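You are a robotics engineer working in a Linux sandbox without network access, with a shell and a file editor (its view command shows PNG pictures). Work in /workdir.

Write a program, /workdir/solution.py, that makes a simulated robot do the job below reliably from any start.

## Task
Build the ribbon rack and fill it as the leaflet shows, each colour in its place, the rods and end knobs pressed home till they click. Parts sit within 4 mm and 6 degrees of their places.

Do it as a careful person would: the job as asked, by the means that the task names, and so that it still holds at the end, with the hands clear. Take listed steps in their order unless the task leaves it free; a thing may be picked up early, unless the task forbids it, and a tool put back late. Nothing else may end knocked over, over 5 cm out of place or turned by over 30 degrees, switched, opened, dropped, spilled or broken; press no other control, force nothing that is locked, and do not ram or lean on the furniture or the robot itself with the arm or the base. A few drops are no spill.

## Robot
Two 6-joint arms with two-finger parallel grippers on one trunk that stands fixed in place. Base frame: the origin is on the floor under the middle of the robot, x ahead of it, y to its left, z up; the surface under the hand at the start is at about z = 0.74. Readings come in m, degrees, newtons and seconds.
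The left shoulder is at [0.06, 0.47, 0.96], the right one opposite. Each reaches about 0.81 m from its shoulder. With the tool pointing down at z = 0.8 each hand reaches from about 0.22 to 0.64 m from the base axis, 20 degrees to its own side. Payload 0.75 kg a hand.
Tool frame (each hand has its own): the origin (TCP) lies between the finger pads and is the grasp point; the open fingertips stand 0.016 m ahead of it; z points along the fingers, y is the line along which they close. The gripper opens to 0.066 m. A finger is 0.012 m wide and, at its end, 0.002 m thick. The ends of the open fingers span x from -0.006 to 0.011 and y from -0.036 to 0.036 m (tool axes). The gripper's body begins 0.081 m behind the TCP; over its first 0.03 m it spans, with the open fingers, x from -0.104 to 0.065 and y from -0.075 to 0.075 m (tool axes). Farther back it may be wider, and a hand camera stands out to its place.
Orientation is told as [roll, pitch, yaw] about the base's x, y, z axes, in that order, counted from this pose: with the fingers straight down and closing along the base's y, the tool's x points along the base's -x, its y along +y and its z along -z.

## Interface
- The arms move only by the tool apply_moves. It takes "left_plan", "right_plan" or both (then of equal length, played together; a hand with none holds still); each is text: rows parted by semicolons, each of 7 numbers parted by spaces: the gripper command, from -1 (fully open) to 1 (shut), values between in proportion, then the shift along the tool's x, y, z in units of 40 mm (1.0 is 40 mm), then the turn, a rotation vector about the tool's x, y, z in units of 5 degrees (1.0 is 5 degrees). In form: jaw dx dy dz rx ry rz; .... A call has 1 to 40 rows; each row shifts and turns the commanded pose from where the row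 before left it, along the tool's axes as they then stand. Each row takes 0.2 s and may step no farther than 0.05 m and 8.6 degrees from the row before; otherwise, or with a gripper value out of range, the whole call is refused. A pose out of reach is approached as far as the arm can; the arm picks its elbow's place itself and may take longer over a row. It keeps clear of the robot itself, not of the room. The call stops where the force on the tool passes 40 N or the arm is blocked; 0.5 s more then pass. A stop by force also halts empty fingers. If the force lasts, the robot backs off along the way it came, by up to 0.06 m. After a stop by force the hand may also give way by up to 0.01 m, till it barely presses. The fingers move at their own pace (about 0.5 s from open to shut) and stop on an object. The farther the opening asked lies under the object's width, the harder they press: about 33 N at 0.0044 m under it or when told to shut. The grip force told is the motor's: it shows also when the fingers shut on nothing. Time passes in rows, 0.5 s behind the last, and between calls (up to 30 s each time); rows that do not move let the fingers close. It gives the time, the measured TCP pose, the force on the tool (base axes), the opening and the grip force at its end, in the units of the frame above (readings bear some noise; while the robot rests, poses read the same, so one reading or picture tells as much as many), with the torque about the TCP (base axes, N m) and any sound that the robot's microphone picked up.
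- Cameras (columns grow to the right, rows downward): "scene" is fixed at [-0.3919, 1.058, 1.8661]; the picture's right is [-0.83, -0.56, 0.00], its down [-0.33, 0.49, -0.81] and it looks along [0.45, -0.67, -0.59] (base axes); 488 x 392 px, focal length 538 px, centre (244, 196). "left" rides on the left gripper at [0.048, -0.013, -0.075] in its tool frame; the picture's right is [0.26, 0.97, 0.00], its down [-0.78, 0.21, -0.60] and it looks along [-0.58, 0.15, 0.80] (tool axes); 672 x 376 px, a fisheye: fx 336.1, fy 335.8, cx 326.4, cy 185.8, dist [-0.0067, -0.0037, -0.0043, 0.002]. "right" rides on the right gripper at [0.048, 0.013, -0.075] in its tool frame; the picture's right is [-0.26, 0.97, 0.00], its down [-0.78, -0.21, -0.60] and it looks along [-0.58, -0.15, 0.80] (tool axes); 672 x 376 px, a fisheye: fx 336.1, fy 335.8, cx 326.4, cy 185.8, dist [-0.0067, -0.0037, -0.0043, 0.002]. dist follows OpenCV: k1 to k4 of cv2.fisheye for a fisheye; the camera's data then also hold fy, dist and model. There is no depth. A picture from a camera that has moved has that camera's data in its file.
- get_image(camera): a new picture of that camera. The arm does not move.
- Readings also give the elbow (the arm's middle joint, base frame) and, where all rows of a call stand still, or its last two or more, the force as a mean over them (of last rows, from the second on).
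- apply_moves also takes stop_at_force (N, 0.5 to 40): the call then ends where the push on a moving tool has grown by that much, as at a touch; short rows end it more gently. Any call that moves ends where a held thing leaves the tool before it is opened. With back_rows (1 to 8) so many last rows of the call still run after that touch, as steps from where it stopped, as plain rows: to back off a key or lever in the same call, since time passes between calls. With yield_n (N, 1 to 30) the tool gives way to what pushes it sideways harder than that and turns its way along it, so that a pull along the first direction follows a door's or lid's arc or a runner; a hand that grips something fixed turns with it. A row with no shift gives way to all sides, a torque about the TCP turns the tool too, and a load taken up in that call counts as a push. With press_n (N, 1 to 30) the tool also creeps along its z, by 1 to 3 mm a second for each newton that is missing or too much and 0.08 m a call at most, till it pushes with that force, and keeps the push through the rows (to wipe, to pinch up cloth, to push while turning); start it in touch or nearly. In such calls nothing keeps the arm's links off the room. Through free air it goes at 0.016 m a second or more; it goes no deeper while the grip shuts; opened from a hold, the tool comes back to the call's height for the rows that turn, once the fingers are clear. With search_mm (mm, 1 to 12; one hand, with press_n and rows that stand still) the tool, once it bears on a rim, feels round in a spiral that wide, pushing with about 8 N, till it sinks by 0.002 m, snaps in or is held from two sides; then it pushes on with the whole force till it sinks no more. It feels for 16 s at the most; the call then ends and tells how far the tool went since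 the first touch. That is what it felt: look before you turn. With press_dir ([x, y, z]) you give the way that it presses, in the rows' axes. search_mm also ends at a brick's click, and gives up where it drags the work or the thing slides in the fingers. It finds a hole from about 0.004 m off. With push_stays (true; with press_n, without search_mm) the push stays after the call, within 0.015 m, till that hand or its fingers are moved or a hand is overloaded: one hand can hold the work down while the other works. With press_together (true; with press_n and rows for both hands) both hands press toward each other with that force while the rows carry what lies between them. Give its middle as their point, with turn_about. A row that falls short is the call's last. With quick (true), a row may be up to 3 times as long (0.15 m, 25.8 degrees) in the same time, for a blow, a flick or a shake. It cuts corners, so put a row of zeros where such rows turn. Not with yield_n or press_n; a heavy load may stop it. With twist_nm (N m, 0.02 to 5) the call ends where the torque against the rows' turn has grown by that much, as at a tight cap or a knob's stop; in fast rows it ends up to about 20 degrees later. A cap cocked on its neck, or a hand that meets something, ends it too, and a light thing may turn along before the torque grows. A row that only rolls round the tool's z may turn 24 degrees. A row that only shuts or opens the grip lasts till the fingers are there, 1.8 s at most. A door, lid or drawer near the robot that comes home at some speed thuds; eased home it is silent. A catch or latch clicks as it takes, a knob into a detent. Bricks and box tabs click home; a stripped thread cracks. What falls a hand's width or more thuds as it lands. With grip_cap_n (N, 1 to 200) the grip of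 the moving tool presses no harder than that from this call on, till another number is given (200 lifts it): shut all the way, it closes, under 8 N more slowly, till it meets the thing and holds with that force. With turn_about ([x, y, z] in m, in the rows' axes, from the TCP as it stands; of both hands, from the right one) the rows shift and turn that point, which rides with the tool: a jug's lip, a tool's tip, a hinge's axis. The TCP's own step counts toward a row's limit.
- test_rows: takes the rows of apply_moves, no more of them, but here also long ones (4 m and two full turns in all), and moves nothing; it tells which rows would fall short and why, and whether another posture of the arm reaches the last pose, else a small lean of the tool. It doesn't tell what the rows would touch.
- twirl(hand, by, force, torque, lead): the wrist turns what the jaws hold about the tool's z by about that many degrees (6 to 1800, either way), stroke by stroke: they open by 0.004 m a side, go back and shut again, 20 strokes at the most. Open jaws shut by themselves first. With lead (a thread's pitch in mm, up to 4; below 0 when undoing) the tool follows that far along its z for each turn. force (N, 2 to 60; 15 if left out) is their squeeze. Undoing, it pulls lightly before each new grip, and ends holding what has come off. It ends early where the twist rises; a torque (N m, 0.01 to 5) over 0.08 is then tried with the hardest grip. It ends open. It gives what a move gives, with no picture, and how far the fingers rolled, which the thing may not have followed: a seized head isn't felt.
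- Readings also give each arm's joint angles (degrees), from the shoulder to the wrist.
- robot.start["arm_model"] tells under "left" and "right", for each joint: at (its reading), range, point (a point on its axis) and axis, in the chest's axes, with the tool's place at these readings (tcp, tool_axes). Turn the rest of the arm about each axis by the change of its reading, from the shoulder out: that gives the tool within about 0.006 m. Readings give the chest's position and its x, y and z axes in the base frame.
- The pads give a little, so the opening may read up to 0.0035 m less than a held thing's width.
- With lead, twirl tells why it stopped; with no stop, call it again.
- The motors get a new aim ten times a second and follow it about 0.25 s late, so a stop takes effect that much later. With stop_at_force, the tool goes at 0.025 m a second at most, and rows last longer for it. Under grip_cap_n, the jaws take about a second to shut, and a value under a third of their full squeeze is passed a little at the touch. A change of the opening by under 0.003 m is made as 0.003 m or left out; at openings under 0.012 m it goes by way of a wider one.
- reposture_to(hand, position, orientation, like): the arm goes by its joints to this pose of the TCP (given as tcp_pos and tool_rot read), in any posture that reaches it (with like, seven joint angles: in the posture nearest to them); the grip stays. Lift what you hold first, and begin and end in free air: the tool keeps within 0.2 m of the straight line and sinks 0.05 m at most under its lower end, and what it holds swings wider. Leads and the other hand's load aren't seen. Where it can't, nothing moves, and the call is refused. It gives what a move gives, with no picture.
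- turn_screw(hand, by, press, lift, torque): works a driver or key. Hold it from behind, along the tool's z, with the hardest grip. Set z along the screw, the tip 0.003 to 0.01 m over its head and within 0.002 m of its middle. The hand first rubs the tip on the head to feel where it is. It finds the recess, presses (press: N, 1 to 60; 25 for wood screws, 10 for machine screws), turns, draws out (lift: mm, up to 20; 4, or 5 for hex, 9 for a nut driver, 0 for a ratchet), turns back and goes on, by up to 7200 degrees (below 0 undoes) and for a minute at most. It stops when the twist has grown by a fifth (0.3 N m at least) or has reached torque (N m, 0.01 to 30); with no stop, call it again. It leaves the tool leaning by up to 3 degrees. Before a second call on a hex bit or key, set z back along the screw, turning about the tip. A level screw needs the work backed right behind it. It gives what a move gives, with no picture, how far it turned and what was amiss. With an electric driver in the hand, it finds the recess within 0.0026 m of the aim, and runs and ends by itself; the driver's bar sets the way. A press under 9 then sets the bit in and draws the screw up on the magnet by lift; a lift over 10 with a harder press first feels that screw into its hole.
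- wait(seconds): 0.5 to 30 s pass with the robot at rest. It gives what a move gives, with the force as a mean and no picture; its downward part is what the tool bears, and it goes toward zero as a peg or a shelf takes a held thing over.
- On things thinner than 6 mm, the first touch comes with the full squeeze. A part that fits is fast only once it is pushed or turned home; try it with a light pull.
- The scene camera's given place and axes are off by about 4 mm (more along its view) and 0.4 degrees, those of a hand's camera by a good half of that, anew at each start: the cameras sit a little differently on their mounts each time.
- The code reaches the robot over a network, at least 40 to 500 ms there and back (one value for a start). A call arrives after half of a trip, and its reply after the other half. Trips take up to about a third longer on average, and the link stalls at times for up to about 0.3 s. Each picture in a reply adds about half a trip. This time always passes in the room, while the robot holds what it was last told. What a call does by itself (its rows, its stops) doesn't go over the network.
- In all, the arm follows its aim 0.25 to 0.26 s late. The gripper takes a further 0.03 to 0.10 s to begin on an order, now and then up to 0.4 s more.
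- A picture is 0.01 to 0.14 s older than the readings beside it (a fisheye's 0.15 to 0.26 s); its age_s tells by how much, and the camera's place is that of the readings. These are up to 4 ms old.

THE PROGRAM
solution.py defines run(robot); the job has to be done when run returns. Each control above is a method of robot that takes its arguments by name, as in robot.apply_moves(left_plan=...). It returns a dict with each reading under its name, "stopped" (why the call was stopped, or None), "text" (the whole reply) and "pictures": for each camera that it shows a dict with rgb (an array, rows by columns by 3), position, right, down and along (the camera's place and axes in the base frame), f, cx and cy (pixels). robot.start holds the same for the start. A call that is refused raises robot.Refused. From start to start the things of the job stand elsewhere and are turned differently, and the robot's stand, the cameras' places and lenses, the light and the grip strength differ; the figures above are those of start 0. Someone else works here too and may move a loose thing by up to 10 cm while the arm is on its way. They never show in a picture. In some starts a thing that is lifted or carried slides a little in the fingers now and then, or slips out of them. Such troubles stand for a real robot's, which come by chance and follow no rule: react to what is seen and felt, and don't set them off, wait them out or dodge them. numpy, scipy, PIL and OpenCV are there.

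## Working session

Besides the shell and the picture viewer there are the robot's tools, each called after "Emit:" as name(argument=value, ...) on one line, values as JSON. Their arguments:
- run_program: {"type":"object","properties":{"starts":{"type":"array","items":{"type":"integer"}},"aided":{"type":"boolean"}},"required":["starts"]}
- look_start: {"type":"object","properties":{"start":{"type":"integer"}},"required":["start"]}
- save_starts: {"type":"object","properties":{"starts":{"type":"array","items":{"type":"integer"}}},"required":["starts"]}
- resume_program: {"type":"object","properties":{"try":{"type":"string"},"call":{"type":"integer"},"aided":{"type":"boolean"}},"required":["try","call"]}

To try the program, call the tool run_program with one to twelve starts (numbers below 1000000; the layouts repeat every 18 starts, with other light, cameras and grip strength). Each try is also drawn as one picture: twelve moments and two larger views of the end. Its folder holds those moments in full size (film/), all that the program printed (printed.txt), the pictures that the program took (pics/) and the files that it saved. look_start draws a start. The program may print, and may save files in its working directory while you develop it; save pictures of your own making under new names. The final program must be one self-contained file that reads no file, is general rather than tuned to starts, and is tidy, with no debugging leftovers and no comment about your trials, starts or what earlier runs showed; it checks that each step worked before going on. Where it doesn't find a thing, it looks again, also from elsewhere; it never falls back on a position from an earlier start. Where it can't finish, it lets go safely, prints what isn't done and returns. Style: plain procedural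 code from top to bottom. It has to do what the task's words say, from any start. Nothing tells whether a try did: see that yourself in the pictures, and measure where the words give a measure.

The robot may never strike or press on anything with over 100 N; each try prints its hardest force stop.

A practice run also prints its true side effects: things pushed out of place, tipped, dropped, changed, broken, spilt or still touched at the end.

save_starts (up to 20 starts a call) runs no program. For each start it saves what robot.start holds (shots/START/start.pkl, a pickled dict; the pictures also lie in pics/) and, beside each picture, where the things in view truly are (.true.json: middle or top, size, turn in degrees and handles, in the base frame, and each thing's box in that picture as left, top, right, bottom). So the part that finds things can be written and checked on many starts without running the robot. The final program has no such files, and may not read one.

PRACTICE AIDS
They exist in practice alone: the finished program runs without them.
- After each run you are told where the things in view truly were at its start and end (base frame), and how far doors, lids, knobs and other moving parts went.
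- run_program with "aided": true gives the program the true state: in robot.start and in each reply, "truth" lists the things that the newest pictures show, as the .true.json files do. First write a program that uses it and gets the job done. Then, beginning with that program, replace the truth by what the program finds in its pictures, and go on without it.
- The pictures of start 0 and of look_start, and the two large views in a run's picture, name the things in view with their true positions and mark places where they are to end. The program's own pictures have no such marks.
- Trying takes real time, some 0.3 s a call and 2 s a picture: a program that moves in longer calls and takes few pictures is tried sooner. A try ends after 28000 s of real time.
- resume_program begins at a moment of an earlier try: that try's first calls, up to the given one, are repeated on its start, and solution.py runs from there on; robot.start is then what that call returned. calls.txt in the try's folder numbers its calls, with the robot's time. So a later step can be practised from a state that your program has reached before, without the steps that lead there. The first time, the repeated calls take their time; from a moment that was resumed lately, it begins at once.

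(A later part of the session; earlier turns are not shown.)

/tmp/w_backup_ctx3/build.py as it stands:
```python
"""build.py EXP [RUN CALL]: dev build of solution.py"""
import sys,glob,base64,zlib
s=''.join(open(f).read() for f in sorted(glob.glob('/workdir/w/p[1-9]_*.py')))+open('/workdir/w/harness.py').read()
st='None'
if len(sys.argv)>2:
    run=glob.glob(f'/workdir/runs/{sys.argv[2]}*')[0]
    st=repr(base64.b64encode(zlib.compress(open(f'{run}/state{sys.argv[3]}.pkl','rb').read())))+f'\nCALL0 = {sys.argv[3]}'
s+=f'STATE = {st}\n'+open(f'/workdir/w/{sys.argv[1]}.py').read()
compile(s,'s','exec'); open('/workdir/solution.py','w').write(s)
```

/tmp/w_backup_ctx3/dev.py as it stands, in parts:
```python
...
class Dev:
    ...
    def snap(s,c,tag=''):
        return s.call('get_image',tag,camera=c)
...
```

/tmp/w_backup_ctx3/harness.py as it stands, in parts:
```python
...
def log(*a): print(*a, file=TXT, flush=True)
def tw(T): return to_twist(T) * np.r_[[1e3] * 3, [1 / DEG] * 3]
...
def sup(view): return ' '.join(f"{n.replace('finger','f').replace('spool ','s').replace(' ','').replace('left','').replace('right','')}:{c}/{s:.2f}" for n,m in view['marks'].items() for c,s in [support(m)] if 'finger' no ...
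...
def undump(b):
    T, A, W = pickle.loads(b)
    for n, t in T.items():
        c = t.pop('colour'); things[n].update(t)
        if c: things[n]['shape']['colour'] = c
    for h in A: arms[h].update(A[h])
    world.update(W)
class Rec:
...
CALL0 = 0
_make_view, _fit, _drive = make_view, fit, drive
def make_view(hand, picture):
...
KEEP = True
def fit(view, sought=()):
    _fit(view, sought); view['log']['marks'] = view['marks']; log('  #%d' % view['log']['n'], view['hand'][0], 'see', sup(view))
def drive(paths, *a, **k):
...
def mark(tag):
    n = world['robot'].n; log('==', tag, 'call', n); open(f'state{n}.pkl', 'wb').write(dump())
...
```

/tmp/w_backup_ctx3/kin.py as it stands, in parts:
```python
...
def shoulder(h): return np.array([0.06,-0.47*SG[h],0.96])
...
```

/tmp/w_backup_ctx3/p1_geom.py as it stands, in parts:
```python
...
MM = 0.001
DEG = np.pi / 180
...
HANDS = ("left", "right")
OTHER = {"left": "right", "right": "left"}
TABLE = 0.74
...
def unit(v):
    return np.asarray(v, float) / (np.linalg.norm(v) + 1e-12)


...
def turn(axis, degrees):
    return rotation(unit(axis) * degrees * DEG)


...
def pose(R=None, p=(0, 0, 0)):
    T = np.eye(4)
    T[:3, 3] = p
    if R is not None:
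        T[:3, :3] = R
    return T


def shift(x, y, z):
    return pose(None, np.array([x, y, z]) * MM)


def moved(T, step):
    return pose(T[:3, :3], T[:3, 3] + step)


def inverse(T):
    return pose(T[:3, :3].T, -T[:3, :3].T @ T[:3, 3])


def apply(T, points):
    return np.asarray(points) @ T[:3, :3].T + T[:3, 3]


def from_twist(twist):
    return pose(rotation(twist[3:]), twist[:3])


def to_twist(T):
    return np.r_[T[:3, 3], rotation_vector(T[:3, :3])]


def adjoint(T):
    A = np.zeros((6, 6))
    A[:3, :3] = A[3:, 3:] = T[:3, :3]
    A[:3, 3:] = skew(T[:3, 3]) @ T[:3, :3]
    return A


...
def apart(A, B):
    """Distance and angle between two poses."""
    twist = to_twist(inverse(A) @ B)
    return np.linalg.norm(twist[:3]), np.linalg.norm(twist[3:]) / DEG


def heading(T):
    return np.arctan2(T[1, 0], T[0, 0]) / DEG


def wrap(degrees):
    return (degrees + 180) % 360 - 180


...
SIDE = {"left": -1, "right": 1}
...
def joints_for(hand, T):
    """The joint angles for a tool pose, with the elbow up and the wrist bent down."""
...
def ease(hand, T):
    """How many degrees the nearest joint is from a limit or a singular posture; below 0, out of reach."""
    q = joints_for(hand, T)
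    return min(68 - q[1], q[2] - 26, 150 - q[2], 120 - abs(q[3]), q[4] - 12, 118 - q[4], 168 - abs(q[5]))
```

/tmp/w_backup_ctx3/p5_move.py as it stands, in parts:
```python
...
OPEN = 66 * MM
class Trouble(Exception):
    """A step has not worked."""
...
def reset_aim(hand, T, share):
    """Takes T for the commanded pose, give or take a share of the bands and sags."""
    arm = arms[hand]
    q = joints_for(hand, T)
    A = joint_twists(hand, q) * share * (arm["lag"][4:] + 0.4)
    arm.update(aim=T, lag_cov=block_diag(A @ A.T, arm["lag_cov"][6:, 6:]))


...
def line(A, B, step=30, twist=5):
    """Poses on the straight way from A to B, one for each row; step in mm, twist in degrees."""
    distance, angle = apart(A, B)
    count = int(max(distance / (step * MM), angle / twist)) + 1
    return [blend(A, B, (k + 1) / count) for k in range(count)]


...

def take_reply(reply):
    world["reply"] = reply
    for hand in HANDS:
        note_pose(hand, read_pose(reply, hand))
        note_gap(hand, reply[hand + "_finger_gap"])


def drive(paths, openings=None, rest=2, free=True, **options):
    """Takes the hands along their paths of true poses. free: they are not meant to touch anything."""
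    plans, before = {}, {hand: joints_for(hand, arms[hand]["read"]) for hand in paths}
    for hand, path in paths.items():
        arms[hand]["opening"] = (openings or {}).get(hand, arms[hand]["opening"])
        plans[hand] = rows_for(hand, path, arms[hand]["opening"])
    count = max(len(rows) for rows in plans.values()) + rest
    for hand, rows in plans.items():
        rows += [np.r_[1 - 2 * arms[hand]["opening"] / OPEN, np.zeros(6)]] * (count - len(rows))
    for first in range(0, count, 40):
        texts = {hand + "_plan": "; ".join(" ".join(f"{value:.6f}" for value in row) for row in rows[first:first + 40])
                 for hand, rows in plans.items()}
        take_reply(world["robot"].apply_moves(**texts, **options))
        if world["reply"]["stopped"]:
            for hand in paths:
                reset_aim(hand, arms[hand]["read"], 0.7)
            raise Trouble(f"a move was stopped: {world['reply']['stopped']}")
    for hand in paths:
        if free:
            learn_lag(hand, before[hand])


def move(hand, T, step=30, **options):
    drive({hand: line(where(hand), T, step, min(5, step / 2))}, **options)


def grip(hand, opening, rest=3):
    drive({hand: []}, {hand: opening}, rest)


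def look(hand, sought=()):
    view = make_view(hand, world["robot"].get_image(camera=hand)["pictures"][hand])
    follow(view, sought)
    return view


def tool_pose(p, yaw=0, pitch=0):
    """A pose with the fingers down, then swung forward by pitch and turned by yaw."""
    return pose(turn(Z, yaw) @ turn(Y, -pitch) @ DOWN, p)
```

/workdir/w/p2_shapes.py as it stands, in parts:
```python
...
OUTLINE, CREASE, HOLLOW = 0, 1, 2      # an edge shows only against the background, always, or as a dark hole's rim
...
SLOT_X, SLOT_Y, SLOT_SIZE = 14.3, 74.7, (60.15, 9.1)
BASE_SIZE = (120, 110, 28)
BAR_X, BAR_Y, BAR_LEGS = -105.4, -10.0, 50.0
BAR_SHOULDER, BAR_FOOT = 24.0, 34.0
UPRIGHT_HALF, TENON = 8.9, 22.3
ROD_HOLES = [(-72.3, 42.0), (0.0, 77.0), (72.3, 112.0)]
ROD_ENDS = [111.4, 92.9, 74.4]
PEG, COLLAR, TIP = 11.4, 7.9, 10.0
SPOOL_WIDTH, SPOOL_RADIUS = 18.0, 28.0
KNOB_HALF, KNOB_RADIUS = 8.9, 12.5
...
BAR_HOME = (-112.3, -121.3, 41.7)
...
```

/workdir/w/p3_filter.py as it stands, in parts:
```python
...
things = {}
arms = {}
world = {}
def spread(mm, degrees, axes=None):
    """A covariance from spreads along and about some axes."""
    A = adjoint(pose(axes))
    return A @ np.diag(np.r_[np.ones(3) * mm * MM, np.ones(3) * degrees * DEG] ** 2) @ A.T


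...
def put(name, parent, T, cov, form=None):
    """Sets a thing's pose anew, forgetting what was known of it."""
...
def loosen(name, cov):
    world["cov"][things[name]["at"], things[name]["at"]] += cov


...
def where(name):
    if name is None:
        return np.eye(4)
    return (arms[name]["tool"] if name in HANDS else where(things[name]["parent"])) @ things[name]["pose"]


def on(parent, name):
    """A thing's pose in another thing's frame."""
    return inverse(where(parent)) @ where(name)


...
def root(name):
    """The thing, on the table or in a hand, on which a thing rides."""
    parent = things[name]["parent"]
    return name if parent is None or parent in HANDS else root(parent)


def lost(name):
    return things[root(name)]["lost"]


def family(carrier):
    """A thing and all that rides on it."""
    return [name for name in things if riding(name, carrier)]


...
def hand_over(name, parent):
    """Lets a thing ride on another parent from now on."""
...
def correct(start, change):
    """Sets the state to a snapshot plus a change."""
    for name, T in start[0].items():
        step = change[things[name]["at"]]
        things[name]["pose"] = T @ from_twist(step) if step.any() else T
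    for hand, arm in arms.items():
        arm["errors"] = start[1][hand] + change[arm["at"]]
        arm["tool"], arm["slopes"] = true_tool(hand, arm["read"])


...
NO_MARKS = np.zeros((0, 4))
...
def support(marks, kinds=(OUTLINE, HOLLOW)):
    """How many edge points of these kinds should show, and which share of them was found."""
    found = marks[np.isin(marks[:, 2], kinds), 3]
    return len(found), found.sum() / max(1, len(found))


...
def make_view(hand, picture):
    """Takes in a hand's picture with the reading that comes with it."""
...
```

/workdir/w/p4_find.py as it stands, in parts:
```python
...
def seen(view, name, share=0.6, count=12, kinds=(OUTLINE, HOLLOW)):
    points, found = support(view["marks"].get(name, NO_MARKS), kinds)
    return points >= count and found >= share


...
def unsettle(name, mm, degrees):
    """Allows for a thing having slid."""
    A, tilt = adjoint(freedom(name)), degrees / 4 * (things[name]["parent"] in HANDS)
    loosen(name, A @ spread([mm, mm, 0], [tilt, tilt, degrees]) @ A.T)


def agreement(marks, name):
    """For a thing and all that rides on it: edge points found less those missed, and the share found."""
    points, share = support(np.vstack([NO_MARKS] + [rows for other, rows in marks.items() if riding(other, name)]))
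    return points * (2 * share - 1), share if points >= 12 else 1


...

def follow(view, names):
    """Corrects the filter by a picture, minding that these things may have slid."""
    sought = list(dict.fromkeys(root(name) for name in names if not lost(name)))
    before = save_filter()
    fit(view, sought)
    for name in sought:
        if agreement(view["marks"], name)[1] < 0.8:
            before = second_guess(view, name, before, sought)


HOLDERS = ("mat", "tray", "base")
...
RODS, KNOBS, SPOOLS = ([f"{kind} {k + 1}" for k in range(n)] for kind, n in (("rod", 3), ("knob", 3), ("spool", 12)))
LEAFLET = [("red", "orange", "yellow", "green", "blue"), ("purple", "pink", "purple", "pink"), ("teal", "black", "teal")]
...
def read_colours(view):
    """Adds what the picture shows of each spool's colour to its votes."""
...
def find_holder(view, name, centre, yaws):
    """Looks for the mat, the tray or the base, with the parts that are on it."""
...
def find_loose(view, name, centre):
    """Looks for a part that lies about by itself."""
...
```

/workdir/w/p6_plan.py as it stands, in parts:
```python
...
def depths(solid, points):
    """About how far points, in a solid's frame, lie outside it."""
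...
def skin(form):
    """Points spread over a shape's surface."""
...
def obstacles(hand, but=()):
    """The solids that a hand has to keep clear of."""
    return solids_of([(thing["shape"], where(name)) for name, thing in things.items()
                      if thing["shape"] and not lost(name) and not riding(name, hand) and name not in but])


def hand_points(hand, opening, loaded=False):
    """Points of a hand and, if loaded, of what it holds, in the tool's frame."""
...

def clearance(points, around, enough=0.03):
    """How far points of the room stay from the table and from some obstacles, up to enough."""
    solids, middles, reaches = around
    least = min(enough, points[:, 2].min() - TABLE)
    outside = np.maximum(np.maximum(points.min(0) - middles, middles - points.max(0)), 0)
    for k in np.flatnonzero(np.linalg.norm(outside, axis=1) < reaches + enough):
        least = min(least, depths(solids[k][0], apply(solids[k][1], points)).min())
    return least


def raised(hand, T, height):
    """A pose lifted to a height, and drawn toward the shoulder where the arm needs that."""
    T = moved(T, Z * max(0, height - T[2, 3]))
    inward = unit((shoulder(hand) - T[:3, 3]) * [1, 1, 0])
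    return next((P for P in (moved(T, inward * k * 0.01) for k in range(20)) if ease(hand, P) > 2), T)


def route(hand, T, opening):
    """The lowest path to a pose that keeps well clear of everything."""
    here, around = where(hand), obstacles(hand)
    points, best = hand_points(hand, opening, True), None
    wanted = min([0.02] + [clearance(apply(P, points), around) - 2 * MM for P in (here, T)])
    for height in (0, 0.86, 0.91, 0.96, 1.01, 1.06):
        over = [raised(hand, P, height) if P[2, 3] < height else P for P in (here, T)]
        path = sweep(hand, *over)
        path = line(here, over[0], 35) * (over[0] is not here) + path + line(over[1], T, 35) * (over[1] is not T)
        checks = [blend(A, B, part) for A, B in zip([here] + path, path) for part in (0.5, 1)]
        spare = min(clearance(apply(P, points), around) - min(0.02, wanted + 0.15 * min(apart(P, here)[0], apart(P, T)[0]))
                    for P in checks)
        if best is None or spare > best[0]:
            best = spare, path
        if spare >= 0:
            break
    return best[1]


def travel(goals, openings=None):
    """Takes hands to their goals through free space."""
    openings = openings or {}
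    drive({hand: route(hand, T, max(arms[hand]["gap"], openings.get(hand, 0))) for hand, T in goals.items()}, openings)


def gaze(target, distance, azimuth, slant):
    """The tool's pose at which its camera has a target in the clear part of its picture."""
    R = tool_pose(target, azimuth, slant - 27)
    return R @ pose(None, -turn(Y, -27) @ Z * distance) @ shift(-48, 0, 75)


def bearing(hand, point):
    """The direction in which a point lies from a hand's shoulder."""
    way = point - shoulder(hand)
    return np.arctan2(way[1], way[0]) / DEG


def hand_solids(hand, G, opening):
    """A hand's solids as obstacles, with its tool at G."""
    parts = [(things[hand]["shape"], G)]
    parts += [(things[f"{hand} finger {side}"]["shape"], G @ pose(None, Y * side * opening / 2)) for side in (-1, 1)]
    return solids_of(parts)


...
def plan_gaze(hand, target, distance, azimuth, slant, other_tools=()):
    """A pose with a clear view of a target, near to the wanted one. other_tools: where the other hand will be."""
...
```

```bash
cd /workdir/w; cat > p7_grasp.py <<'E'


# ---------------------------------------------------------------- grasps
# A grasp is the tool's pose in a part's frame. A style is a grasp with the part's width there and a cost;
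# it stands for all the grasps that the part's symmetries make of it.

ROLLS = [pose(turn(Y, angle)) for angle in range(0, 360, 10)]


def style(place, yaw, lean, depth, width, cost, side=np.eye(4), play=17):
    """place: the point between the pads, in mm; depth: how far that lies ahead of the TCP."""
    G = shift(*place) @ side @ tool_pose((0, 0, 0), yaw, lean) @ shift(-2.5, 0, -depth)
    return {"grasp": G, "width": width * MM, "opening": min(OPEN, (width + play) * MM), "cost": cost + depth / 80}


def styles(name):
    """The ways to hold a part, and its symmetries."""
    if name in SPOOLS:
        return ([style((0, 0, 0), 90, lean, depth, 55.4, abs(lean - 15) / 200)
                 for lean, depth in ((0, 1), (12, 1), (22, 1), (22, 6), (45, 11), (60, 11))],
                ROLLS + [R @ pose(turn(X, 180)) for R in ROLLS])
    if name in KNOBS:
        return [style((0, -1, 0), yaw, lean, depth, 25, abs(lean - 35) / 300) for yaw in (90, -90)
                for lean, depth in ((0, 8), (20, 8), (35, 8), (35, 11), (50, 11))], ROLLS
    if name in RODS:
        end = ROD_ENDS[RODS.index(name)]
        return ([style((0, -4, 0), -90, lean, depth, 21.4, 0) for lean, depth in ((0, 5), (15, 5), (30, 7), (15, 10))]
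                + [style((0, -s, 0), yaw, lean, depth, 11.4, abs(30 - lean) / 200) for s in (37, end - 37)
                   for yaw in (90, -90) for lean, depth in ((0, 11), (20, 11), (35, 6))]), ROLLS
    if name == "upright":
        return [style((12, 0, 85), 0, lean, 3, 18.8, abs(lean - 25) / 200, play=26)
                for lean in (0, 15, 25, 35, 45)], [np.eye(4)]
    return ([style((0, y, 0), 90, lean, 8, 13.8, abs(y) / 200 + abs(lean - 20) / 300, play=play)
             for y, play in ((0, 11), (-50, 16), (50, 16)) for lean in (0, 20, 40)]
            + [style((0, y, 0), yaw, lean, 12, 11.8, 0, pose(turn(Y, 90)), 12)
               for y in (-22, 22) for yaw in (90, -90) for lean in (0, 20)]), [np.eye(4), pose(turn(Z, 180))]


def merit(hand, T, points, around):
    """From below 0 (not possible) to 1: how well a tool pose, and the way to it along the fingers, suits a hand."""
    eased = ease(hand, T)
    if eased > 0:
        eased = min(eased, ease(hand, T @ shift(0, 0, -50)) + 5)
    if eased <= 0:
        return -1
    clear = min(clearance(apply(T @ shift(0, 0, -back), points), around, 0.012) + back * 0.1 * MM for back in (0, 20, 45))
    roots = clearance(apply(T, points[points[:, 2] < -0.03]), around)
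    return min(eased / 30, 1) ** 0.5 * np.clip(min((clear - 0.5 * MM) / (4 * MM), (roots - 4 * MM) / (12 * MM)), -1, 1)


def grasp_options(hand, name, T, ways):
    """For each of some styles, with the part at T: its merit and its best grasp."""
    before, things[name]["pose"] = things[name]["pose"], inverse(where(things[name]["parent"])) @ T
    parent, things[name]["parent"] = things[name]["parent"], None
    things[name]["pose"] = T
    around = obstacles(hand, family(OTHER[hand]))
    things[name].update(parent=parent, pose=before)
    options, symmetries = [], styles(name)[1]
    for way in ways:
        points, best = hand_points(hand, way["opening"]), (-1, way["grasp"])
        for G in sorted((S @ way["grasp"] for S in symmetries), key=lambda G: (T @ G)[2, 2]):
            most = np.exp(-way["cost"] - 0.4 * (1 + (T @ G)[2, 2]))
            if most > best[0] and (T @ G)[2, 2] < -0.2:
                best = max(best, (most * merit(hand, T @ G, points, around), G), key=lambda option: option[0])
        options.append(dict(way, merit=best[0], grasp=best[1]))
    return options


def meeting(grasps):
    """The best pose in the air for a part that both hands hold by these grasps, and its merit."""
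    left, right = (grasps[hand][:3, 2] for hand in HANDS)
    own = np.column_stack([unit(left + right), unit(left - right), np.cross(unit(left + right), unit(left - right))])
    level = np.column_stack([-Z, -Y, np.cross(Z, Y)])
    poses = [pose(turn(Y, -ahead) @ turn(Z, yaw) @ turn(X, bank) @ level @ own.T, [x, 0, 0.99])
             for x in (0.33, 0.39) for ahead in (0, 25) for yaw in (-30, 0, 30) for bank in (-15, 15)]
    merits = [min(ease(hand, T @ G @ shift(0, 0, -back)) for hand, G in grasps.items() for back in (0, 70)) for T in poses]
    return poses[int(np.argmax(merits))], max(merits) / 30


def plan_passing(name, giver, starts, ends, least):
    """The best way, if better than least, to pass a part from one of some grasps to one of some others."""
    taker, up, best = OTHER[giver], pose(None, 2 * Z), (least, None)
    for a in sorted(starts, key=lambda way: -way["merit"])[:6]:
        around = hand_solids(giver, up @ a["grasp"], a["width"] + 0.008)
        for b in sorted(ends, key=lambda way: -way["merit"])[:6]:
            points = hand_points(taker, b["opening"])
            most = 0.6 * min(a["merit"], b["merit"]) + 0.05 * (a["merit"] + b["merit"])
            for G in (S @ b["grasp"] for S in styles(name)[1][::2 if name != "bar" else 1]):
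                if most <= best[0] or min(a["merit"], b["merit"]) <= 0 or not -0.5 < G[:3, 2] @ a["grasp"][:3, 2] < 0.6:
                    continue
                clear = clearance(apply(up @ G, points), around)
                bodies = clearance(apply(up @ G, points[points[:, 2] < -0.04]), around, 0.05)
                worth = most * min(1, clear / (5 * MM), (bodies - 0.01) / 0.03)
                if worth > best[0]:
                    T, room = meeting({giver: a["grasp"], taker: G})
                    if worth * min(room, 1) > best[0]:
                        best = worth * min(room, 1), [(giver, a, a["grasp"], None), (taker, dict(b, grasp=G), b["grasp"], T)]
    return best


def plan_carry(name, goal, hands):
    """How to get a part to its goal in one of these hands: a list of steps, each a hand, a style with the
    grasp to take, the grasp as it is counted from then on, and the pose at which the part is passed over."""
    ways, holder = styles(name)[0], things[name]["parent"]
    ends = {hand: grasp_options(hand, name, goal, ways) for hand in hands}
    if holder in HANDS:
        gap = arms[holder]["gap"]
        held = {"grasp": on(name, holder), "width": gap, "opening": min(OPEN, gap + 0.01), "cost": 0, "merit": 1}
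        starts = {holder: [held], OTHER[holder]: []}
        direct = [(holder, held, grasp_options(holder, name, goal, [held])[0])] * (holder in hands)
    else:
        starts = {hand: grasp_options(hand, name, where(name), ways) for hand in HANDS}
        direct = [(hand, a, b) for hand in hands for a, b in zip(starts[hand], ends[hand])]
    best = max([(0.02, None)] + [(min(a["merit"], b["merit"]), [(hand, a, b["grasp"], None)]) for hand, a, b in direct],
               key=lambda plan: plan[0])
    for taker in hands if best[0] < 0.3 else ():
        best = max(best, plan_passing(name, OTHER[taker], starts[OTHER[taker]], ends[taker], best[0]), key=lambda plan: plan[0])
    if best[1] is None and holder in HANDS:
        best = plan_passing(name, holder, [held], [dict(way, merit=np.exp(-way["cost"])) for way in ways], 0.02)
    if best[1] is None:
        raise Trouble(f"there is no way to carry the {name}")
    return best[1]


def plan_brace(spot, other_tool, present):
    """The left tool's pose on the upright at which its shut fingertips bear on the back, behind a spot.
    other_tool: where the right hand will be; present: the pose that is kept if it is nearly as good."""
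    U, points = where("upright"), hand_points("left", 0)
    around = obstacles("left", family("right") + ["upright"])
    other = hand_solids("right", other_tool, arms["right"]["gap"])
    roots, best = points[points[:, 2] < -0.03], (0, None)
    for yaw in range(-135, -29, 15):
        for lean in (45, 55, 65):
            T = tool_pose((0, 0, 0), yaw, lean)
            turned = apply(T, points)
            tip = turned[np.argmin(turned[:, 1] + 9 * (points[:, 2] < 0.01))]
            T = moved(T, np.array([spot[0], UPRIGHT_HALF * MM, spot[2]]) - tip)
            worth = min(merit("left", U @ T, points, around), depths(things["upright"]["shape"]["solids"][0], apply(T, roots)).min() / 0.02,
                        (clearance(apply(U @ T, roots), other, 0.06) - 0.01) / 0.04)
            worth *= np.exp(-abs(yaw + 90) / 300 + 0.3 * (present is not None and np.allclose(T, present)))
            best = max(best, (worth, T), key=lambda option: option[0])
    if best[1] is None:
        raise Trouble("the left hand cannot get behind the upright")
    return best[1]
E
sed -i 's/    before, things\[name\]\["pose"\] = things\[name\]\["pose"\], inverse(where(things\[name\]\["parent"\])) @ T/    before = {key: things[name][key] for key in ("parent", "pose")}/; /    parent, things\[name\]\["parent"\] = things\[name\]\["parent"\], None/d; s/    things\[name\]\["pose"\] = T$/    things[name].update(parent=None, pose=T)/; s/    things\[name\].update(parent=parent, pose=before)/    things[name].update(before)/' p7_grasp.py; sed -n '/^def grasp_options/,/^    options/p' p7_grasp.py
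cat > p8_job.py <<'E'


# ---------------------------------------------------------------- looking round

def held_by(hand):
    return next((name for name, thing in things.items() if thing["parent"] == hand and not name.startswith(hand)), None)


def nearest_hand(point):
    """The hand that looks at a point best: an empty one, and the nearer."""
    return min(HANDS, key=lambda hand: np.linalg.norm(shoulder(hand) - point) + 0.3 * bool(held_by(hand)))


def make_room(hand):
    """Takes a hand up to its own side."""
    T = tool_pose([0.3, -0.36 * SIDE[hand], 1.03], 20 * SIDE[hand], 10)
    if apart(where(hand), T)[0] > 0.03:
        travel({hand: T})


def view_of(point, distance, swung=0):
    """Takes a picture of a point from above. Gives it unfitted."""
    hand = nearest_hand(point)
    if np.linalg.norm(where(OTHER[hand])[:2, 3] - point[:2]) < 0.25:
        make_room(OTHER[hand])
    T = plan_gaze(hand, point, distance, bearing(hand, point) + swung, 35)
    travel({hand: T}, {} if held_by(hand) else {hand: OPEN})
    return snap(hand)


def survey():
    """Finds the mat, the tray and the base, and reads the spools' colours."""
    spots = {"left": np.array([0.45, 0.26, TABLE]), "right": np.array([0.45, -0.38, TABLE])}
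    for number, (azimuth, slant) in enumerate(((0, 27), (-25, 35), (25, 35), (0, 15), (-45, 40), (45, 40))):
        if number >= 3 and not lost("mat") and not lost("tray") and all(things[name]["sure"] for name in SPOOLS):
            break
        travel({hand: gaze(spots[hand], 0.42, azimuth, slant) for hand in HANDS})
        for hand, name, middle in (("left", "mat", -0.1 * Y), ("right", "tray", 0 * Y)):
            view = snap(hand)
            follow(view, [name])
            if seen(view, name, 0.7, 30) or find_holder(view, name, spots[hand] - middle, range(-30, 31, 5)):
                spots[hand] = apply(where(name), middle)
                if name == "tray":
                    read_colours(view)
    if lost("mat") or lost("tray"):
        raise Trouble("the mat or the tray is not in sight")
    world["middle"] = (apply(where("mat"), -0.0965 * Y) + where("tray")[:3, 3]) / 2
    put("stand", None, pose(None, world["middle"]), spread(0, 0))
    things["base"]["pose"] = pose(None, world["middle"])
    things["bar"]["pose"] = where("mat") @ shift(*BAR_HOME)
    locate("base")
    locate("bar")


def recognise(view, name, spot):
    """Whether a picture shows a thing: where it was, in its holder that has been moved, or by itself."""
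    carrier = root(name)
    follow(view, [name])
    if carrier in HOLDERS and (lost(name) or agreement(view["marks"], carrier)[1] < 0.7 or carrier not in view["marks"]):
        bare = carrier == "base" and family("base") == ["base"]
        yaws = range(0, 180, 6) if bare else heading(where(carrier)) + np.arange(-45, 46, 5)
        if not find_holder(view, carrier, spot + where(carrier)[:3, 3] - where(name)[:3, 3], yaws):
            return False
    if name in HOLDERS or (not lost(name) and seen(view, name, 0.7, 10)):
        return True
    return find_loose(view, name, spot)


def locate(name):
    """Finds a thing: looks where it last was, from several sides, and then all over the table."""
    last = where(name)[:3, 3]
    last = np.array([np.clip(last[0], 0.3, 0.62), last[1], min(last[2], TABLE + 0.03)])
    others = sorted((world["middle"] + [x, y, 0] for x in (-0.08, 0.1) for y in (-0.5, -0.3, -0.1, 0.1, 0.3, 0.5)),
                    key=lambda spot: np.linalg.norm(spot - last))
    big = name in HOLDERS or name == "upright"
    for spot, swung in [(last, 0), (last, 40), (last, -40)] + [(spot, 0) for spot in others]:
        if not recognise(view_of(spot, 0.38 if big else 0.3, swung), name, spot):
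            continue
        spot = where(name)[:3, 3]
        for swung in (-30, 30):
            if recognise(view_of(spot, 0.33 if big else 0.2, swung), name, spot) and np.linalg.norm(where(name)[:3, 3] - spot) < 0.02:
                return
    raise Trouble(f"the {name} is not in sight")


# ---------------------------------------------------------------- placing the base
# The base is drawn over the table by the open fingertips in its slot, till both arms reach all of the rack.

def rack_ease(B):
    """How easily the arms reach the farthest places of a rack whose base lies at B."""
    needs = [("left", [tool_pose((0.026, 0.075, 0.09), 0, lean) for lean in (15, 30, 45)])]
    for x, z in ((-0.058, 0.045), (0.087, 0.115)):
        needs.append(("left", [tool_pose((x, 0.097, z), yaw, lean) for yaw in (-60, -75, -90) for lean in (45, 55)]))
        needs.append(("right", [pose(turn(Y, -roll), (x, 0.046, z)) @ tool_pose((0, 0, 0), 90, 22) for roll in (0, 20, 40)]))
    return min(max(ease(hand, B @ T) for T in poses) for hand, poses in needs)


def level_pose(x, y, yaw):
    return pose(turn(Z, yaw), [x, y, TABLE + BASE_SIZE[2] * MM])


def slide_path(corners):
    """Poses of the base, close together, along a line through some (x, y, yaw)."""
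    path = []
    for a, b in zip(corners, corners[1:]):
        count = int(max(np.hypot(*np.subtract(b, a)[:2]) / 0.01, abs(b[2] - a[2]) / 5)) + 1
        path += [level_pose(*values) for values in np.linspace(a, b, count + 1)[1:]]
    return path


def plan_slide():
    """The way to a pose of the base at which the rack is in easy reach."""
    B, middle = where("base"), world["middle"]
    here = np.array([B[0, 3], B[1, 3], heading(B)])
    points = skin(things["base"]["shape"])
    points = points[(points[:, 2] < -0.015) & (abs(points[:, :2]) > [0.115, 0.105]).any(1)]
    around = obstacles("base", family("left") + family("right"))
    around = around, [MM * 10]

    def room(T):
        return clearance(apply(moved(T, Z * 0.002), points), around[0], 0.02, -1)

    goals = [(x, y, yaw) for x in middle[0] + np.arange(-0.1, 0.021, 0.02) for y in middle[1] + np.arange(-0.07, 0.071, 0.01)
             for yaw in range(-20, 21, 10)]
    worths = [min(rack_ease(level_pose(*goal)), 32) - 40 * np.hypot(*(goal - here)[:2]) - abs(goal[2]) / 10
              - abs(wrap(goal[2] - here[2])) / 20 - 1500 * max(0, 0.014 - room(level_pose(*goal))) for goal in goals]
    goal = np.array(goals[int(np.argmax(worths))])
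    if 60 < here[2] - goal[2] or here[2] - goal[2] < -130:
        here[2] = here[2] % 360
    ways = [[here, goal]]
    ways += [[here, (x, y, here[2]), (x, y, goal[2]), goal] for x in middle[0] - np.array([0.03, 0.06])
             for y in middle[1] + np.arange(-0.03, 0.031, 0.01)]
    paths = [slide_path(corners) for corners in ways]
    return max(paths, key=lambda path: min(0.012, *map(room, path[2:] + path[-1:])) - len(path) * 2e-4)


def slot_grips():
    return [shift(SLOT_X + x, SLOT_Y, 0) @ tool_pose((0, 0, 0), yaw, lean) @ shift(-3, 0, -4.5)
            for lean in (5, 15, 25) for yaw in (90, -90) for x in (0, -19, 19)]


def slide_base(path):
    """Draws the base along as much of a path as one hand can follow."""
    options = []
    for hand in HANDS:
        for number, G in enumerate(slot_grips()):
            eases = np.minimum.accumulate([ease(hand, where("base") @ G @ shift(0, 0, -15))] + [ease(hand, B @ G) for B in path])
            count = (eases > 4).sum() - 1
            options.append((count + min(eases[max(count, 0)], 20) / 5 - number / 12, count, hand, G))
    _, count, hand, G = max(options, key=lambda option: option[0])
    if count < 1:
        raise Trouble("no hand reaches the base's slot")
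    make_room(OTHER[hand])
    travel({hand: raised(hand, where("base") @ G, TABLE + 0.1)}, {hand: OPEN})
    for height in (0.022, 0):
        unsettle("base", 2, 1)
        if not seen(look(hand, ["base"]), "base", 0.7, 30, [HOLLOW]):
            raise Trouble("the base is not where it was")
        move(hand, moved(where("base") @ G, Z * height), 15 if height else 6, free=height > 0)
    try:
        for last in list(range(3, count - 1, 4)) + [count - 1] * 2:
            play = to_twist(on("base", hand) @ inverse(G) @ shift(SLOT_X, SLOT_Y, 0)) - np.array([SLOT_X, SLOT_Y, 0, 0, 0, 0]) * MM
            play = from_twist(np.clip(play, -PLAY, PLAY))
            lead = shift(SLOT_X, SLOT_Y, 0) @ play @ shift(-SLOT_X, -SLOT_Y, 0) @ G
            steps = line(where("base"), path[last], 10, 4)
            hand_over("base", hand)
            try:
                drive({hand: [B @ lead for B in steps]}, free=False)
            finally:
                B = where("base")
                put("base", None, level_pose(B[0, 3], B[1, 3], heading(B)), spread([6, 6, 0.1], [0.05, 0.05, 4]))
            if not seen(look(hand, ["base"]), "base", 0.7, 40) or apart(where("base"), path[last])[0] > 0.05:
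                raise Trouble("the base has not followed the hand")
        move(hand, moved(where("base") @ G, Z * 0.003), 6, free=False)
    finally:
        move(hand, raised(hand, where(hand), TABLE + 0.075), 10, free=False)
    for name in HOLDERS:
        unsettle(name, 3, 1)
    look(hand, ["base"])


PLAY = np.array([0.024, 0.003, 0, 0, 0, 8 * DEG])


def place_base():
    for attempt in range(8):
        if rack_ease(where("base")) > (22 if attempt < 3 else 14) and abs(heading(where("base"))) < 30:
            return
        try:
            slide_base(plan_slide())
        except Trouble as trouble:
            print(f"base: {trouble}")
            locate("base")
    raise Trouble("the base would not come within reach")
E
python3 - <<'E'
s=open('/workdir/w/p8_job.py').read()
s=s.replace('''    around = around, [MM * 10]
''','').replace("points), around[0], 0.02, -1)","points), around, 0.02, 0)")
open('/workdir/w/p8_job.py','w').write(s)
s=open('/workdir/w/p6_plan.py').read()
s=s.replace('def clearance(points, around, enough=0.03):','def clearance(points, around, enough=0.03, floor=TABLE):').replace('points[:, 2].min() - TABLE)','points[:, 2].min() - floor)')
open('/workdir/w/p6_plan.py','w').write(s)
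s=open('/workdir/w/p5_move.py').read()
s=s.replace('''def look(hand, sought=()):
    view = make_view(hand, world["robot"].get_image(camera=hand)["pictures"][hand])
''','''def snap(hand):
    return make_view(hand, world["robot"].get_image(camera=hand)["pictures"][hand])


def look(hand, sought=()):
    view = snap(hand)
''')
open('/workdir/w/p5_move.py','w').write(s)
E
```

```text
def grasp_options(hand, name, T, ways):
    """For each of some styles, with the part at T: its merit and its best grasp."""
    before = {key: things[name][key] for key in ("parent", "pose")}
    things[name].update(parent=None, pose=T)
    around = obstacles(hand, family(OTHER[hand]))
    things[name].update(before)
    options, symmetries = [], styles(name)[1]
```

```bash
cd /workdir/w; cat > p9_main.py <<'E'


# ---------------------------------------------------------------- picking parts up

places = {}      # for each part, in the leaflet's order: what it goes on, its pose there, the way in, how many mm it goes in


def list_places():
    places.clear()
    places["upright"] = "base", shift(SLOT_X, SLOT_Y, 0.5), -Z, TENON
    for rod, (x, z) in zip(RODS, ROD_HOLES):
        places[rod] = "upright", shift(x, -UPRIGHT_HALF, z), Y, PEG
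    for rod, end, colours in zip(RODS, ROD_ENDS, LEAFLET):
        for k, colour in enumerate(colours):
            name = next(name for name in SPOOLS if things[name]["shape"]["colour"] == colour and name not in places)
            face = COLLAR + 2 + SPOOL_WIDTH * k
            places[name] = rod, shift(0, -face - SPOOL_WIDTH / 2, 0), Y, end - face
    for rod, end, knob in zip(RODS, ROD_ENDS, KNOBS):
        places[knob] = rod, shift(0, TIP - end - KNOB_HALF, 0), Y, TIP
    places["bar"] = "base", shift(BAR_X, BAR_Y, BAR_SHOULDER), -Z, BAR_FOOT - BAR_SHOULDER


def place_of(name, out=0, aside=(0, 0, 0)):
    """A part's place in the room, some mm out along its way in."""
    parent, seat, way, _ = places[name]
    return where(parent) @ seat @ shift(*(aside - way * out))


def short_by(name):
    """How many mm a part still has to go in."""
    return -(inverse(place_of(name)) @ where(name))[:3, 3] @ places[name][2] / MM


def aim_at(hand, name, out, aside=(0, 0, 0)):
    return place_of(name, out, aside) @ on(name, hand)


def check_hold(hand, name, also=()):
    """Looks how a part lies in the fingers."""
    unsettle(name, 1.5, 1.5)
    view = look(hand, [name, *also])
    if not seen(view, name, 0.6, 8):
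        raise Trouble(f"the {name} does not lie in the fingers as it did")
    return view


def let_go(hand, back=50):
    arms[hand]["weight"] = 0
    grip(hand, min(OPEN, arms[hand]["gap"] + 0.012), 2)
    move(hand, where(hand) @ shift(0, 0, -back), 15)


def close_in(hand, name, way, counted):
    """From before a grasp: looks, moves in, shuts the fingers and lets the part ride on the hand."""
    G, planned = way["grasp"], where(name)
    for back in (24, 0):
        unsettle(root(name), 1.5, 0.5)
        view = look(hand, [name])
        distance, angle = apart(planned, where(name))
        if not seen(view, name, 0.6, 8) or distance > 0.015 or angle > 15:
            raise Trouble(f"the {name} is not where it was")
        move(hand, where(name) @ G @ shift(0, 0, -back), 20 if back else 10)
    grip(hand, 0, 4)
    if abs(arms[hand]["gap"] - way["width"] + MM) > 3 * MM:
        grip(hand, way["opening"])
        move(hand, where(hand) @ shift(0, 0, -50), 15)
        raise Trouble(f"the {name} is not between the fingers")
    unsettle(root(name), 1.5, 0.5)
    off = to_twist(on(hand, name) @ G) * [1, 0, 1, 0, 1, 0]
    A = adjoint(counted)
    put(name, hand, from_twist(off) @ inverse(counted), A @ spread([1, 0.15, 1], [0.4, 1.5, 0.4]) @ A.T)
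    arms[hand]["weight"] = 2.5 * (name == "upright")


def fetch(name, hands):
    """Gets a part into one of these hands, held so that it can be put in its place. Gives that hand."""
    for hand, way, counted, meet in plan_carry(name, place_of(name), hands):
        other, before = OTHER[hand], way["grasp"] @ shift(0, 0, -65)
        log("step", hand, name, "merit", round(way["merit"], 2), "G", tw(way["grasp"]).round(), "q", joints_for(hand, (where(name) if meet is None else meet) @ way["grasp"]).round())
        if things[name]["parent"] == hand:
            put(name, hand, inverse(counted), adjoint(counted) @ spread(1, 1) @ adjoint(counted).T)
            continue
        if meet is None:
            if np.linalg.norm((where(other) - where(name))[:2, 3]) < 0.2:
                make_room(other)
            travel({hand: where(name) @ before}, {hand: way["opening"]})
            close_in(hand, name, way, counted)
            move(hand, raised(hand, where(hand), where(hand)[2, 3] + 0.04), 12)
        else:
            travel({hand: meet @ before}, {hand: way["opening"]})
            travel({other: meet @ on(name, other)})
            check_hold(other, name)
            close_in(hand, name, way, counted)
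            let_go(other)
        check_hold(hand, name)
    return hand if hand in hands else fetch(name, hands)


# ---------------------------------------------------------------- putting parts in

NUDGES = [(0, 0), (0, 0), (0, 1.5), (1.5, 0), (0, -1.5), (-1.5, 0)]


def look_at_rack(hand):
    view = look(hand, ["base"])
    if agreement(view["marks"], "base")[1] < 0.65:
        raise Trouble("the rack is not where it was")
    return view


def brace_at(off):
    return where("upright") @ shift(0, off, 0) @ world["brace"]


def steady(name):
    """Sets the left hand's shut fingertips behind the upright, in line with a part's place."""
    present = world["brace"] if "brace" in world and apart(where("left"), brace_at(0))[0] < 0.01 else None
    spot = (inverse(where("upright")) @ place_of(name))[:3, 3]
    world["brace"] = plan_brace(spot, aim_at("right", name, 0), present)
    if present is None or not np.allclose(present, world["brace"]):
        travel({"left": brace_at(30)}, {"left": 0})
        for off in (7, 1):
            unsettle("base", 1.5, 0.5)
            look_at_rack("left")
            move("left", brace_at(off), 10, free=off > 1)


def watch(hand, name, both=True):
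    """Looks at a held part and at the rack, with one hand or both."""
    unsettle("base", 1, 0.3)
    if name != "upright":
        loosen("upright", spread([0.3, 0.3, 0.1], [0.4, 0.1, 0.2]))
    if both:
        unsettle(name, 1, 1)
        look(OTHER[hand], ["base"] + [name] * (places[name][0] == "base"))
    if agreement(check_hold(hand, name, ["base"])["marks"], "base")[1] < 0.65:
        raise Trouble("the rack is not where it was")


def line_up(hand, name, out, aside):
    for _ in range(4):
        move(hand, aim_at(hand, name, out, aside), 10)
        watch(hand, name)
        distance, angle = apart(where(hand), aim_at(hand, name, out, aside))
        if distance < 3.5 * MM and angle < 2.5:
            return
    raise Trouble(f"the {name} does not line up with its place")


def enter(hand, name):
    """Brings a held part past the rim at which it could catch. Gives the nudge with which it went in."""
    _, _, way, depth = places[name]
    rim = depth - TIP * (name in SPOOLS)
    for u, v in NUDGES:
        aside = u * X + v * np.cross(X, way)
        line_up(hand, name, depth + 7, aside)
        move(hand, aim_at(hand, name, rim - 8, aside), 3, free=False)
        if short_by(name) < rim - 4:
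            watch(hand, name, places[name][0] == "base")
        log("   entered", name, round(rim - short_by(name), 1), tw(inverse(place_of(name)) @ where(name)).round(1))
        if short_by(name) < rim - 4:
            return aside
        back_out(hand, name)
    raise Trouble(f"the {name} catches at its place")


def back_out(hand, name):
    way = place_of(name)[:3, :3] @ places[name][2]
    move(hand, moved(where(hand), -way * (places[name][3] + 9 - short_by(name)) * MM), 5, free=False)


def press(name):
    """Presses a rod or a knob home, harder and harder, against the left hand."""
    axis = where("upright")[:3, 1]
    arms["left"]["push_at"], arms["right"]["push_at"] = np.array([0.004, 0, 0.0157]), things[name]["pose"][:3, 3] * [0, 0, 0] + [0.0025, 0, 0.008]
    try:
        for force in range(6, 32, 4):
            if world["snapped"]:
                break
            arms["left"]["push"], arms["right"]["push"] = -axis * force, axis * force
            drive({"left": [brace_at(0)], "right": [aim_at("right", name, 0)]}, free=False)
            log("   push", force, "short", round(short_by(name), 1))
    finally:
        arms["left"]["push"] = arms["right"]["push"] = np.zeros(3)
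        drive({"left": [brace_at(1)], "right": [where("right")]}, free=False)
    if not world["snapped"]:
        raise Trouble(f"the {name} has not clicked")


def insert(name):
    """Takes a part to its place, puts it in and lets go."""
    parent, seat, _, depth = places[name]
    hand = fetch(name, HANDS if parent == "base" else ["right"])
    mark("held " + name)
    if parent == "base":
        tools = [aim_at(hand, name, out) for out in (0, depth + 35)]
        other = OTHER[hand]
        spot = apply(where("base"), seat[:3, 3] * [1, 1, 0])
        travel({other: plan_gaze(other, spot, 0.25, heading(where("base")) + 75 * SIDE[other], 55, tools)}, {other: OPEN})
        look_at_rack(other)
    else:
        steady(name)
    travel({hand: aim_at(hand, name, depth + 35)})
    watch(hand, name, parent == "base")
    world["snapped"] = False
    aside = enter(hand, name)
    if name in RODS + KNOBS:
        press(name)
    else:
        move(hand, aim_at(hand, name, -2.5 * (parent == "base"), aside), 8 if name in SPOOLS else 4, free=False)
        log("   seated", name, tw(inverse(place_of(name)) @ where(name)).round(1))
        if short_by(name) > 3:
            back_out(hand, name)
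            raise Trouble(f"the {name} stops short of its place")
    put(name, parent, seat @ shift(0, 0, -1.8 * (name in SPOOLS)), spread(0.4, 0.4) if name in RODS + KNOBS else spread(1, 1))
    let_go(hand)
    unsettle("base", 1.5, 0.5)
    view = look_at_rack(hand)
    log("   placed", name, support(view["marks"].get(name, NO_MARKS)), tw(inverse(place_of(name)) @ where(name)).round(1), "base", tw(where("base")).round(1))
    if not seen(view, name, 0.6, 8) or not in_place(name):
        raise Trouble(f"the {name} is not seen in its place")


def in_place(name):
    """Whether a part lies in its place, as far as is known."""
    T = inverse(place_of(name)) @ where(name)
    tilt = np.arccos(min(1, abs(T[1, 1]))) / DEG
    return not lost(name) and root(name) == "base" and np.linalg.norm(T[:3, 3]) < 4.5 * MM and tilt < 6


def install(name):
    for attempt in range(6):
        try:
            if attempt:
                for hand in HANDS:
                    make_room(hand)
                locate("base")
                if things[name]["parent"] not in HANDS:
                    locate(name)
            if not in_place(name):
                insert(name)
            mark("done " + name)
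            return
        except Trouble as trouble:
            print(f"{name}: {trouble}")
            log("TROUBLE", name, trouble)
    raise Trouble(f"the {name} would not go in")
E
python3 - <<'E'
s=open('/workdir/w/p5_move.py').read()
s=s.replace('''def take_reply(reply):
    world["reply"] = reply
''','''def held_by(hand):
    return next((name for name, thing in things.items() if thing["parent"] == hand and not name.startswith(hand)), None)


def listen(reply):
    sounds = " ".join(line for line in reply["text"].split("\\n") if line.startswith("heard"))
    world["snapped"] = world.get("snapped") or "snap" in sounds or "click" in sounds
    return reply


def take_reply(reply):
    world["reply"] = listen(reply)
''')
s=s.replace('''        if world["reply"]["stopped"]:
            for hand in paths:
                reset_aim(hand, arms[hand]["read"], 0.7)
            raise Trouble(f"a move was stopped: {world['reply']['stopped']}")
''','''        stopped = world["reply"]["stopped"]
        for hand in paths if stopped else ():
            reset_aim(hand, arms[hand]["read"], 0.7)
        for hand in HANDS:
            name = held_by(hand)
            if name and arms[hand]["gap"] < 5 * MM:
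                things[name].update(parent=None, pose=where(name), lost=True)
                arms[hand]["weight"] = 0
                raise Trouble(f"the {name} has slipped from the fingers")
        if stopped:
            raise Trouble(f"a move was stopped: {stopped}")
''')
s=s.replace('''world["robot"].get_image(camera=hand)["pictures"][hand])''','''listen(world["robot"].get_image(camera=hand))["pictures"][hand])''')
open('/workdir/w/p5_move.py','w').write(s)
s=open('/workdir/w/p8_job.py').read()
s=s.replace('''def held_by(hand):
    return next((name for name, thing in things.items() if thing["parent"] == hand and not name.startswith(hand)), None)


''','')
open('/workdir/w/p8_job.py','w').write(s)
s=open('/workdir/w/p6_plan.py').read()
s=s.replace('''    wanted = min([0.02] + [clearance(apply(P, points), around) - 2 * MM for P in (here, T)])
    for height in (0, 0.86, 0.91, 0.96, 1.01, 1.06):
''','''    away = []
    if not held_by(hand) and clearance(apply(here, points), around) < 6 * MM:
        away = line(here, here @ shift(0, 0, -35), 18)
        here = away[-1]
    wanted = min([0.02] + [clearance(apply(P, points), around) - 2 * MM for P in (here, T)])
    for height in (0, 0.86, 0.91, 0.96, 1.01, 1.06)[3 * any(map(lost, HOLDERS)):]:
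''').replace('''    return best[1]


def travel''','''    return away + best[1]


def travel''')
open('/workdir/w/p6_plan.py','w').write(s)
s=open('/workdir/w/harness.py').read()
s=s.replace('''_make_view, _fit, _drive = make_view, fit, drive''','''_make_view, _follow, _drive, _try_poses = make_view, follow, drive, try_poses''')
s=s.replace('''def fit(view, sought=()):
    _fit(view, sought); view['log']['marks'] = view['marks']; log('  #%d' % view['log']['n'], view['hand'][0], 'see', sup(view))''','''def follow(view, names):
    _follow(view, names); view['log']['marks'] = view['marks']; view['log']['names'] = list(names); log('  #%d' % view['log']['n'], view['hand'][0], 'see', sup(view))
def try_poses(view, name, candidates, cov):
    r = _try_poses(view, name, candidates, cov); view['log']['marks'] = view['marks']; log('  #%d' % view['log']['n'], view['hand'][0], 'see try', name, len(candidates), tw(where(name)).round(), sup(view)); return r''')
s=s.replace('''    T, A, W = pickle.loads(b)
    for n, t in T.items():''','''    T, A, W = pickle.loads(b)
    if 'stand' not in T:
        at = things['stand']['at']; ix = np.r_[:at.start, at.stop:len(world['cov'])]; C = np.zeros_like(world['cov']); C[np.ix_(ix, ix)] = W['cov']; W['cov'] = C
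        for t in T.values():
            if t['at'].start >= at.start: t['at'] = slice(t['at'].start + 6, t['at'].stop + 6)
    for n, t in T.items():''')
open('/workdir/w/harness.py','w').write(s)
E
cat > x11.py <<'E'
def main():
    world['middle'] = (apply(where("mat"), -0.0965 * Y) + where("tray")[:3, 3]) / 2
    put("stand", None, pose(None, world["middle"]), spread(0, 0))
    put('bar', 'mat', shift(*BAR_HOME), spread(1, 1))
    list_places()
    for name in list(places)[4:]:
        install(name)
    for hand in HANDS: make_room(hand)
E
python3 build.py x11 016 203
```

```text
(no output)
```

Emit:
resume_program(try="016_start7", call=203)

```text
start 7: the program ran to its end; ended at 689 s after 250 calls; force stops 0; side effects: spool rack spool short2 is still touched; picture: runs/018_start7/film.png
truly, at the start (base frame, m): rack base middle [0.439, -0.089, 0.754], turned -92.0 degrees; rack upright middle [0.447, 0.315, 0.828], turned -3.0 degrees; ribbon spool middle [0.437, -0.386, 0.774], turned -1.0 degrees; ribbon spool middle [0.534, -0.444, 0.774], turned -1.0 degrees; ribbon spool middle [0.339, -0.384, 0.774], turned -1.0 degrees; ribbon spool middle [0.536, -0.332, 0.774], turned -1.0 degrees; ribbon spool middle [0.435, -0.498, 0.774], turned -1.0 degrees; ribbon spool middle [0.338, -0.44, 0.774], turned -1.0 degrees; ribbon spool middle [0.535, -0.388, 0.774], turned -1.0 degrees; ribbon spool middle [0.337, -0.496, 0.774], turned -1.0 degrees; ribbon spool middle [0.438, -0.33, 0.774], turned -1.0 degrees; ribbon spool middle [0.533, -0.5, 0.774], turned -1.0 degrees; ribbon spool middle [0.34, -0.328, 0.774], turned -1.0 degrees; ribbon spool middle [0.436, -0.442, 0.774], turned -1.0 degrees; guide bar middle [0.329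, 0.202, 0.768], turned -93.0 degrees; long rod middle [0.56, 0.195, 0.762], turned -3.0 degrees
truly, at the end (base frame, m): rack base middle [0.439, -0.09, 0.754], turned -92.0 degrees; rack upright middle [0.457, -0.016, 0.828], turned -2.0 degrees; ribbon spool middle [0.384, -0.04, 0.808], turned 176.0 degrees; ribbon spool middle [0.383, -0.058, 0.807], turned -3.0 degrees; ribbon spool middle [0.383, -0.076, 0.807], turned 176.0 degrees; ribbon spool middle [0.382, -0.094, 0.807], turned 177.0 degrees; ribbon spool middle [0.381, -0.114, 0.806], turned 178.0 degrees; ribbon spool middle [0.456, -0.043, 0.843], turned 177.0 degrees; ribbon spool middle [0.454, -0.098, 0.842], turned -3.0 degrees; ribbon spool middle [0.454, -0.079, 0.842], turned -3.0 degrees; ribbon spool middle [0.455, -0.061, 0.842], turned 177.0 degrees; ribbon spool middle [0.529, -0.5, 0.774], turned -1.0 degrees; ribbon spool middle [0.337, -0.328, 0.774], turned -1.0 degrees; ribbon spool middle [0.295, -0.359, 1.025], turned -70.0 degrees; guide bar middle [0.33, 0.202, 0.768], turned -93.0 degrees; long rod middle [0.383, -0.072, 0.809], turned -16.0 degrees
spool 7: the left hand cannot get behind the upright
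spool 7: the left hand cannot get behind the upright
spool 7: the left hand cannot get behind the upright
spool 7: the left hand cannot get behind the upright
spool 7: the left hand cannot get behind the upright
spool 7: the left hand cannot get behind the upright
Traceback (most recent call last):
  File "solution.py", line 2041, in run
    main()
    ~~~~^^
  File "solution.py", line 2054, in main
    install(name)
    ~~~~~~~^^^^^^
  File "solution.py", line 1981, in install
    raise Trouble(f"the {name} would not go in")
<run_path>.Trouble: the spool 7 would not go in

calls 453 real 546
```

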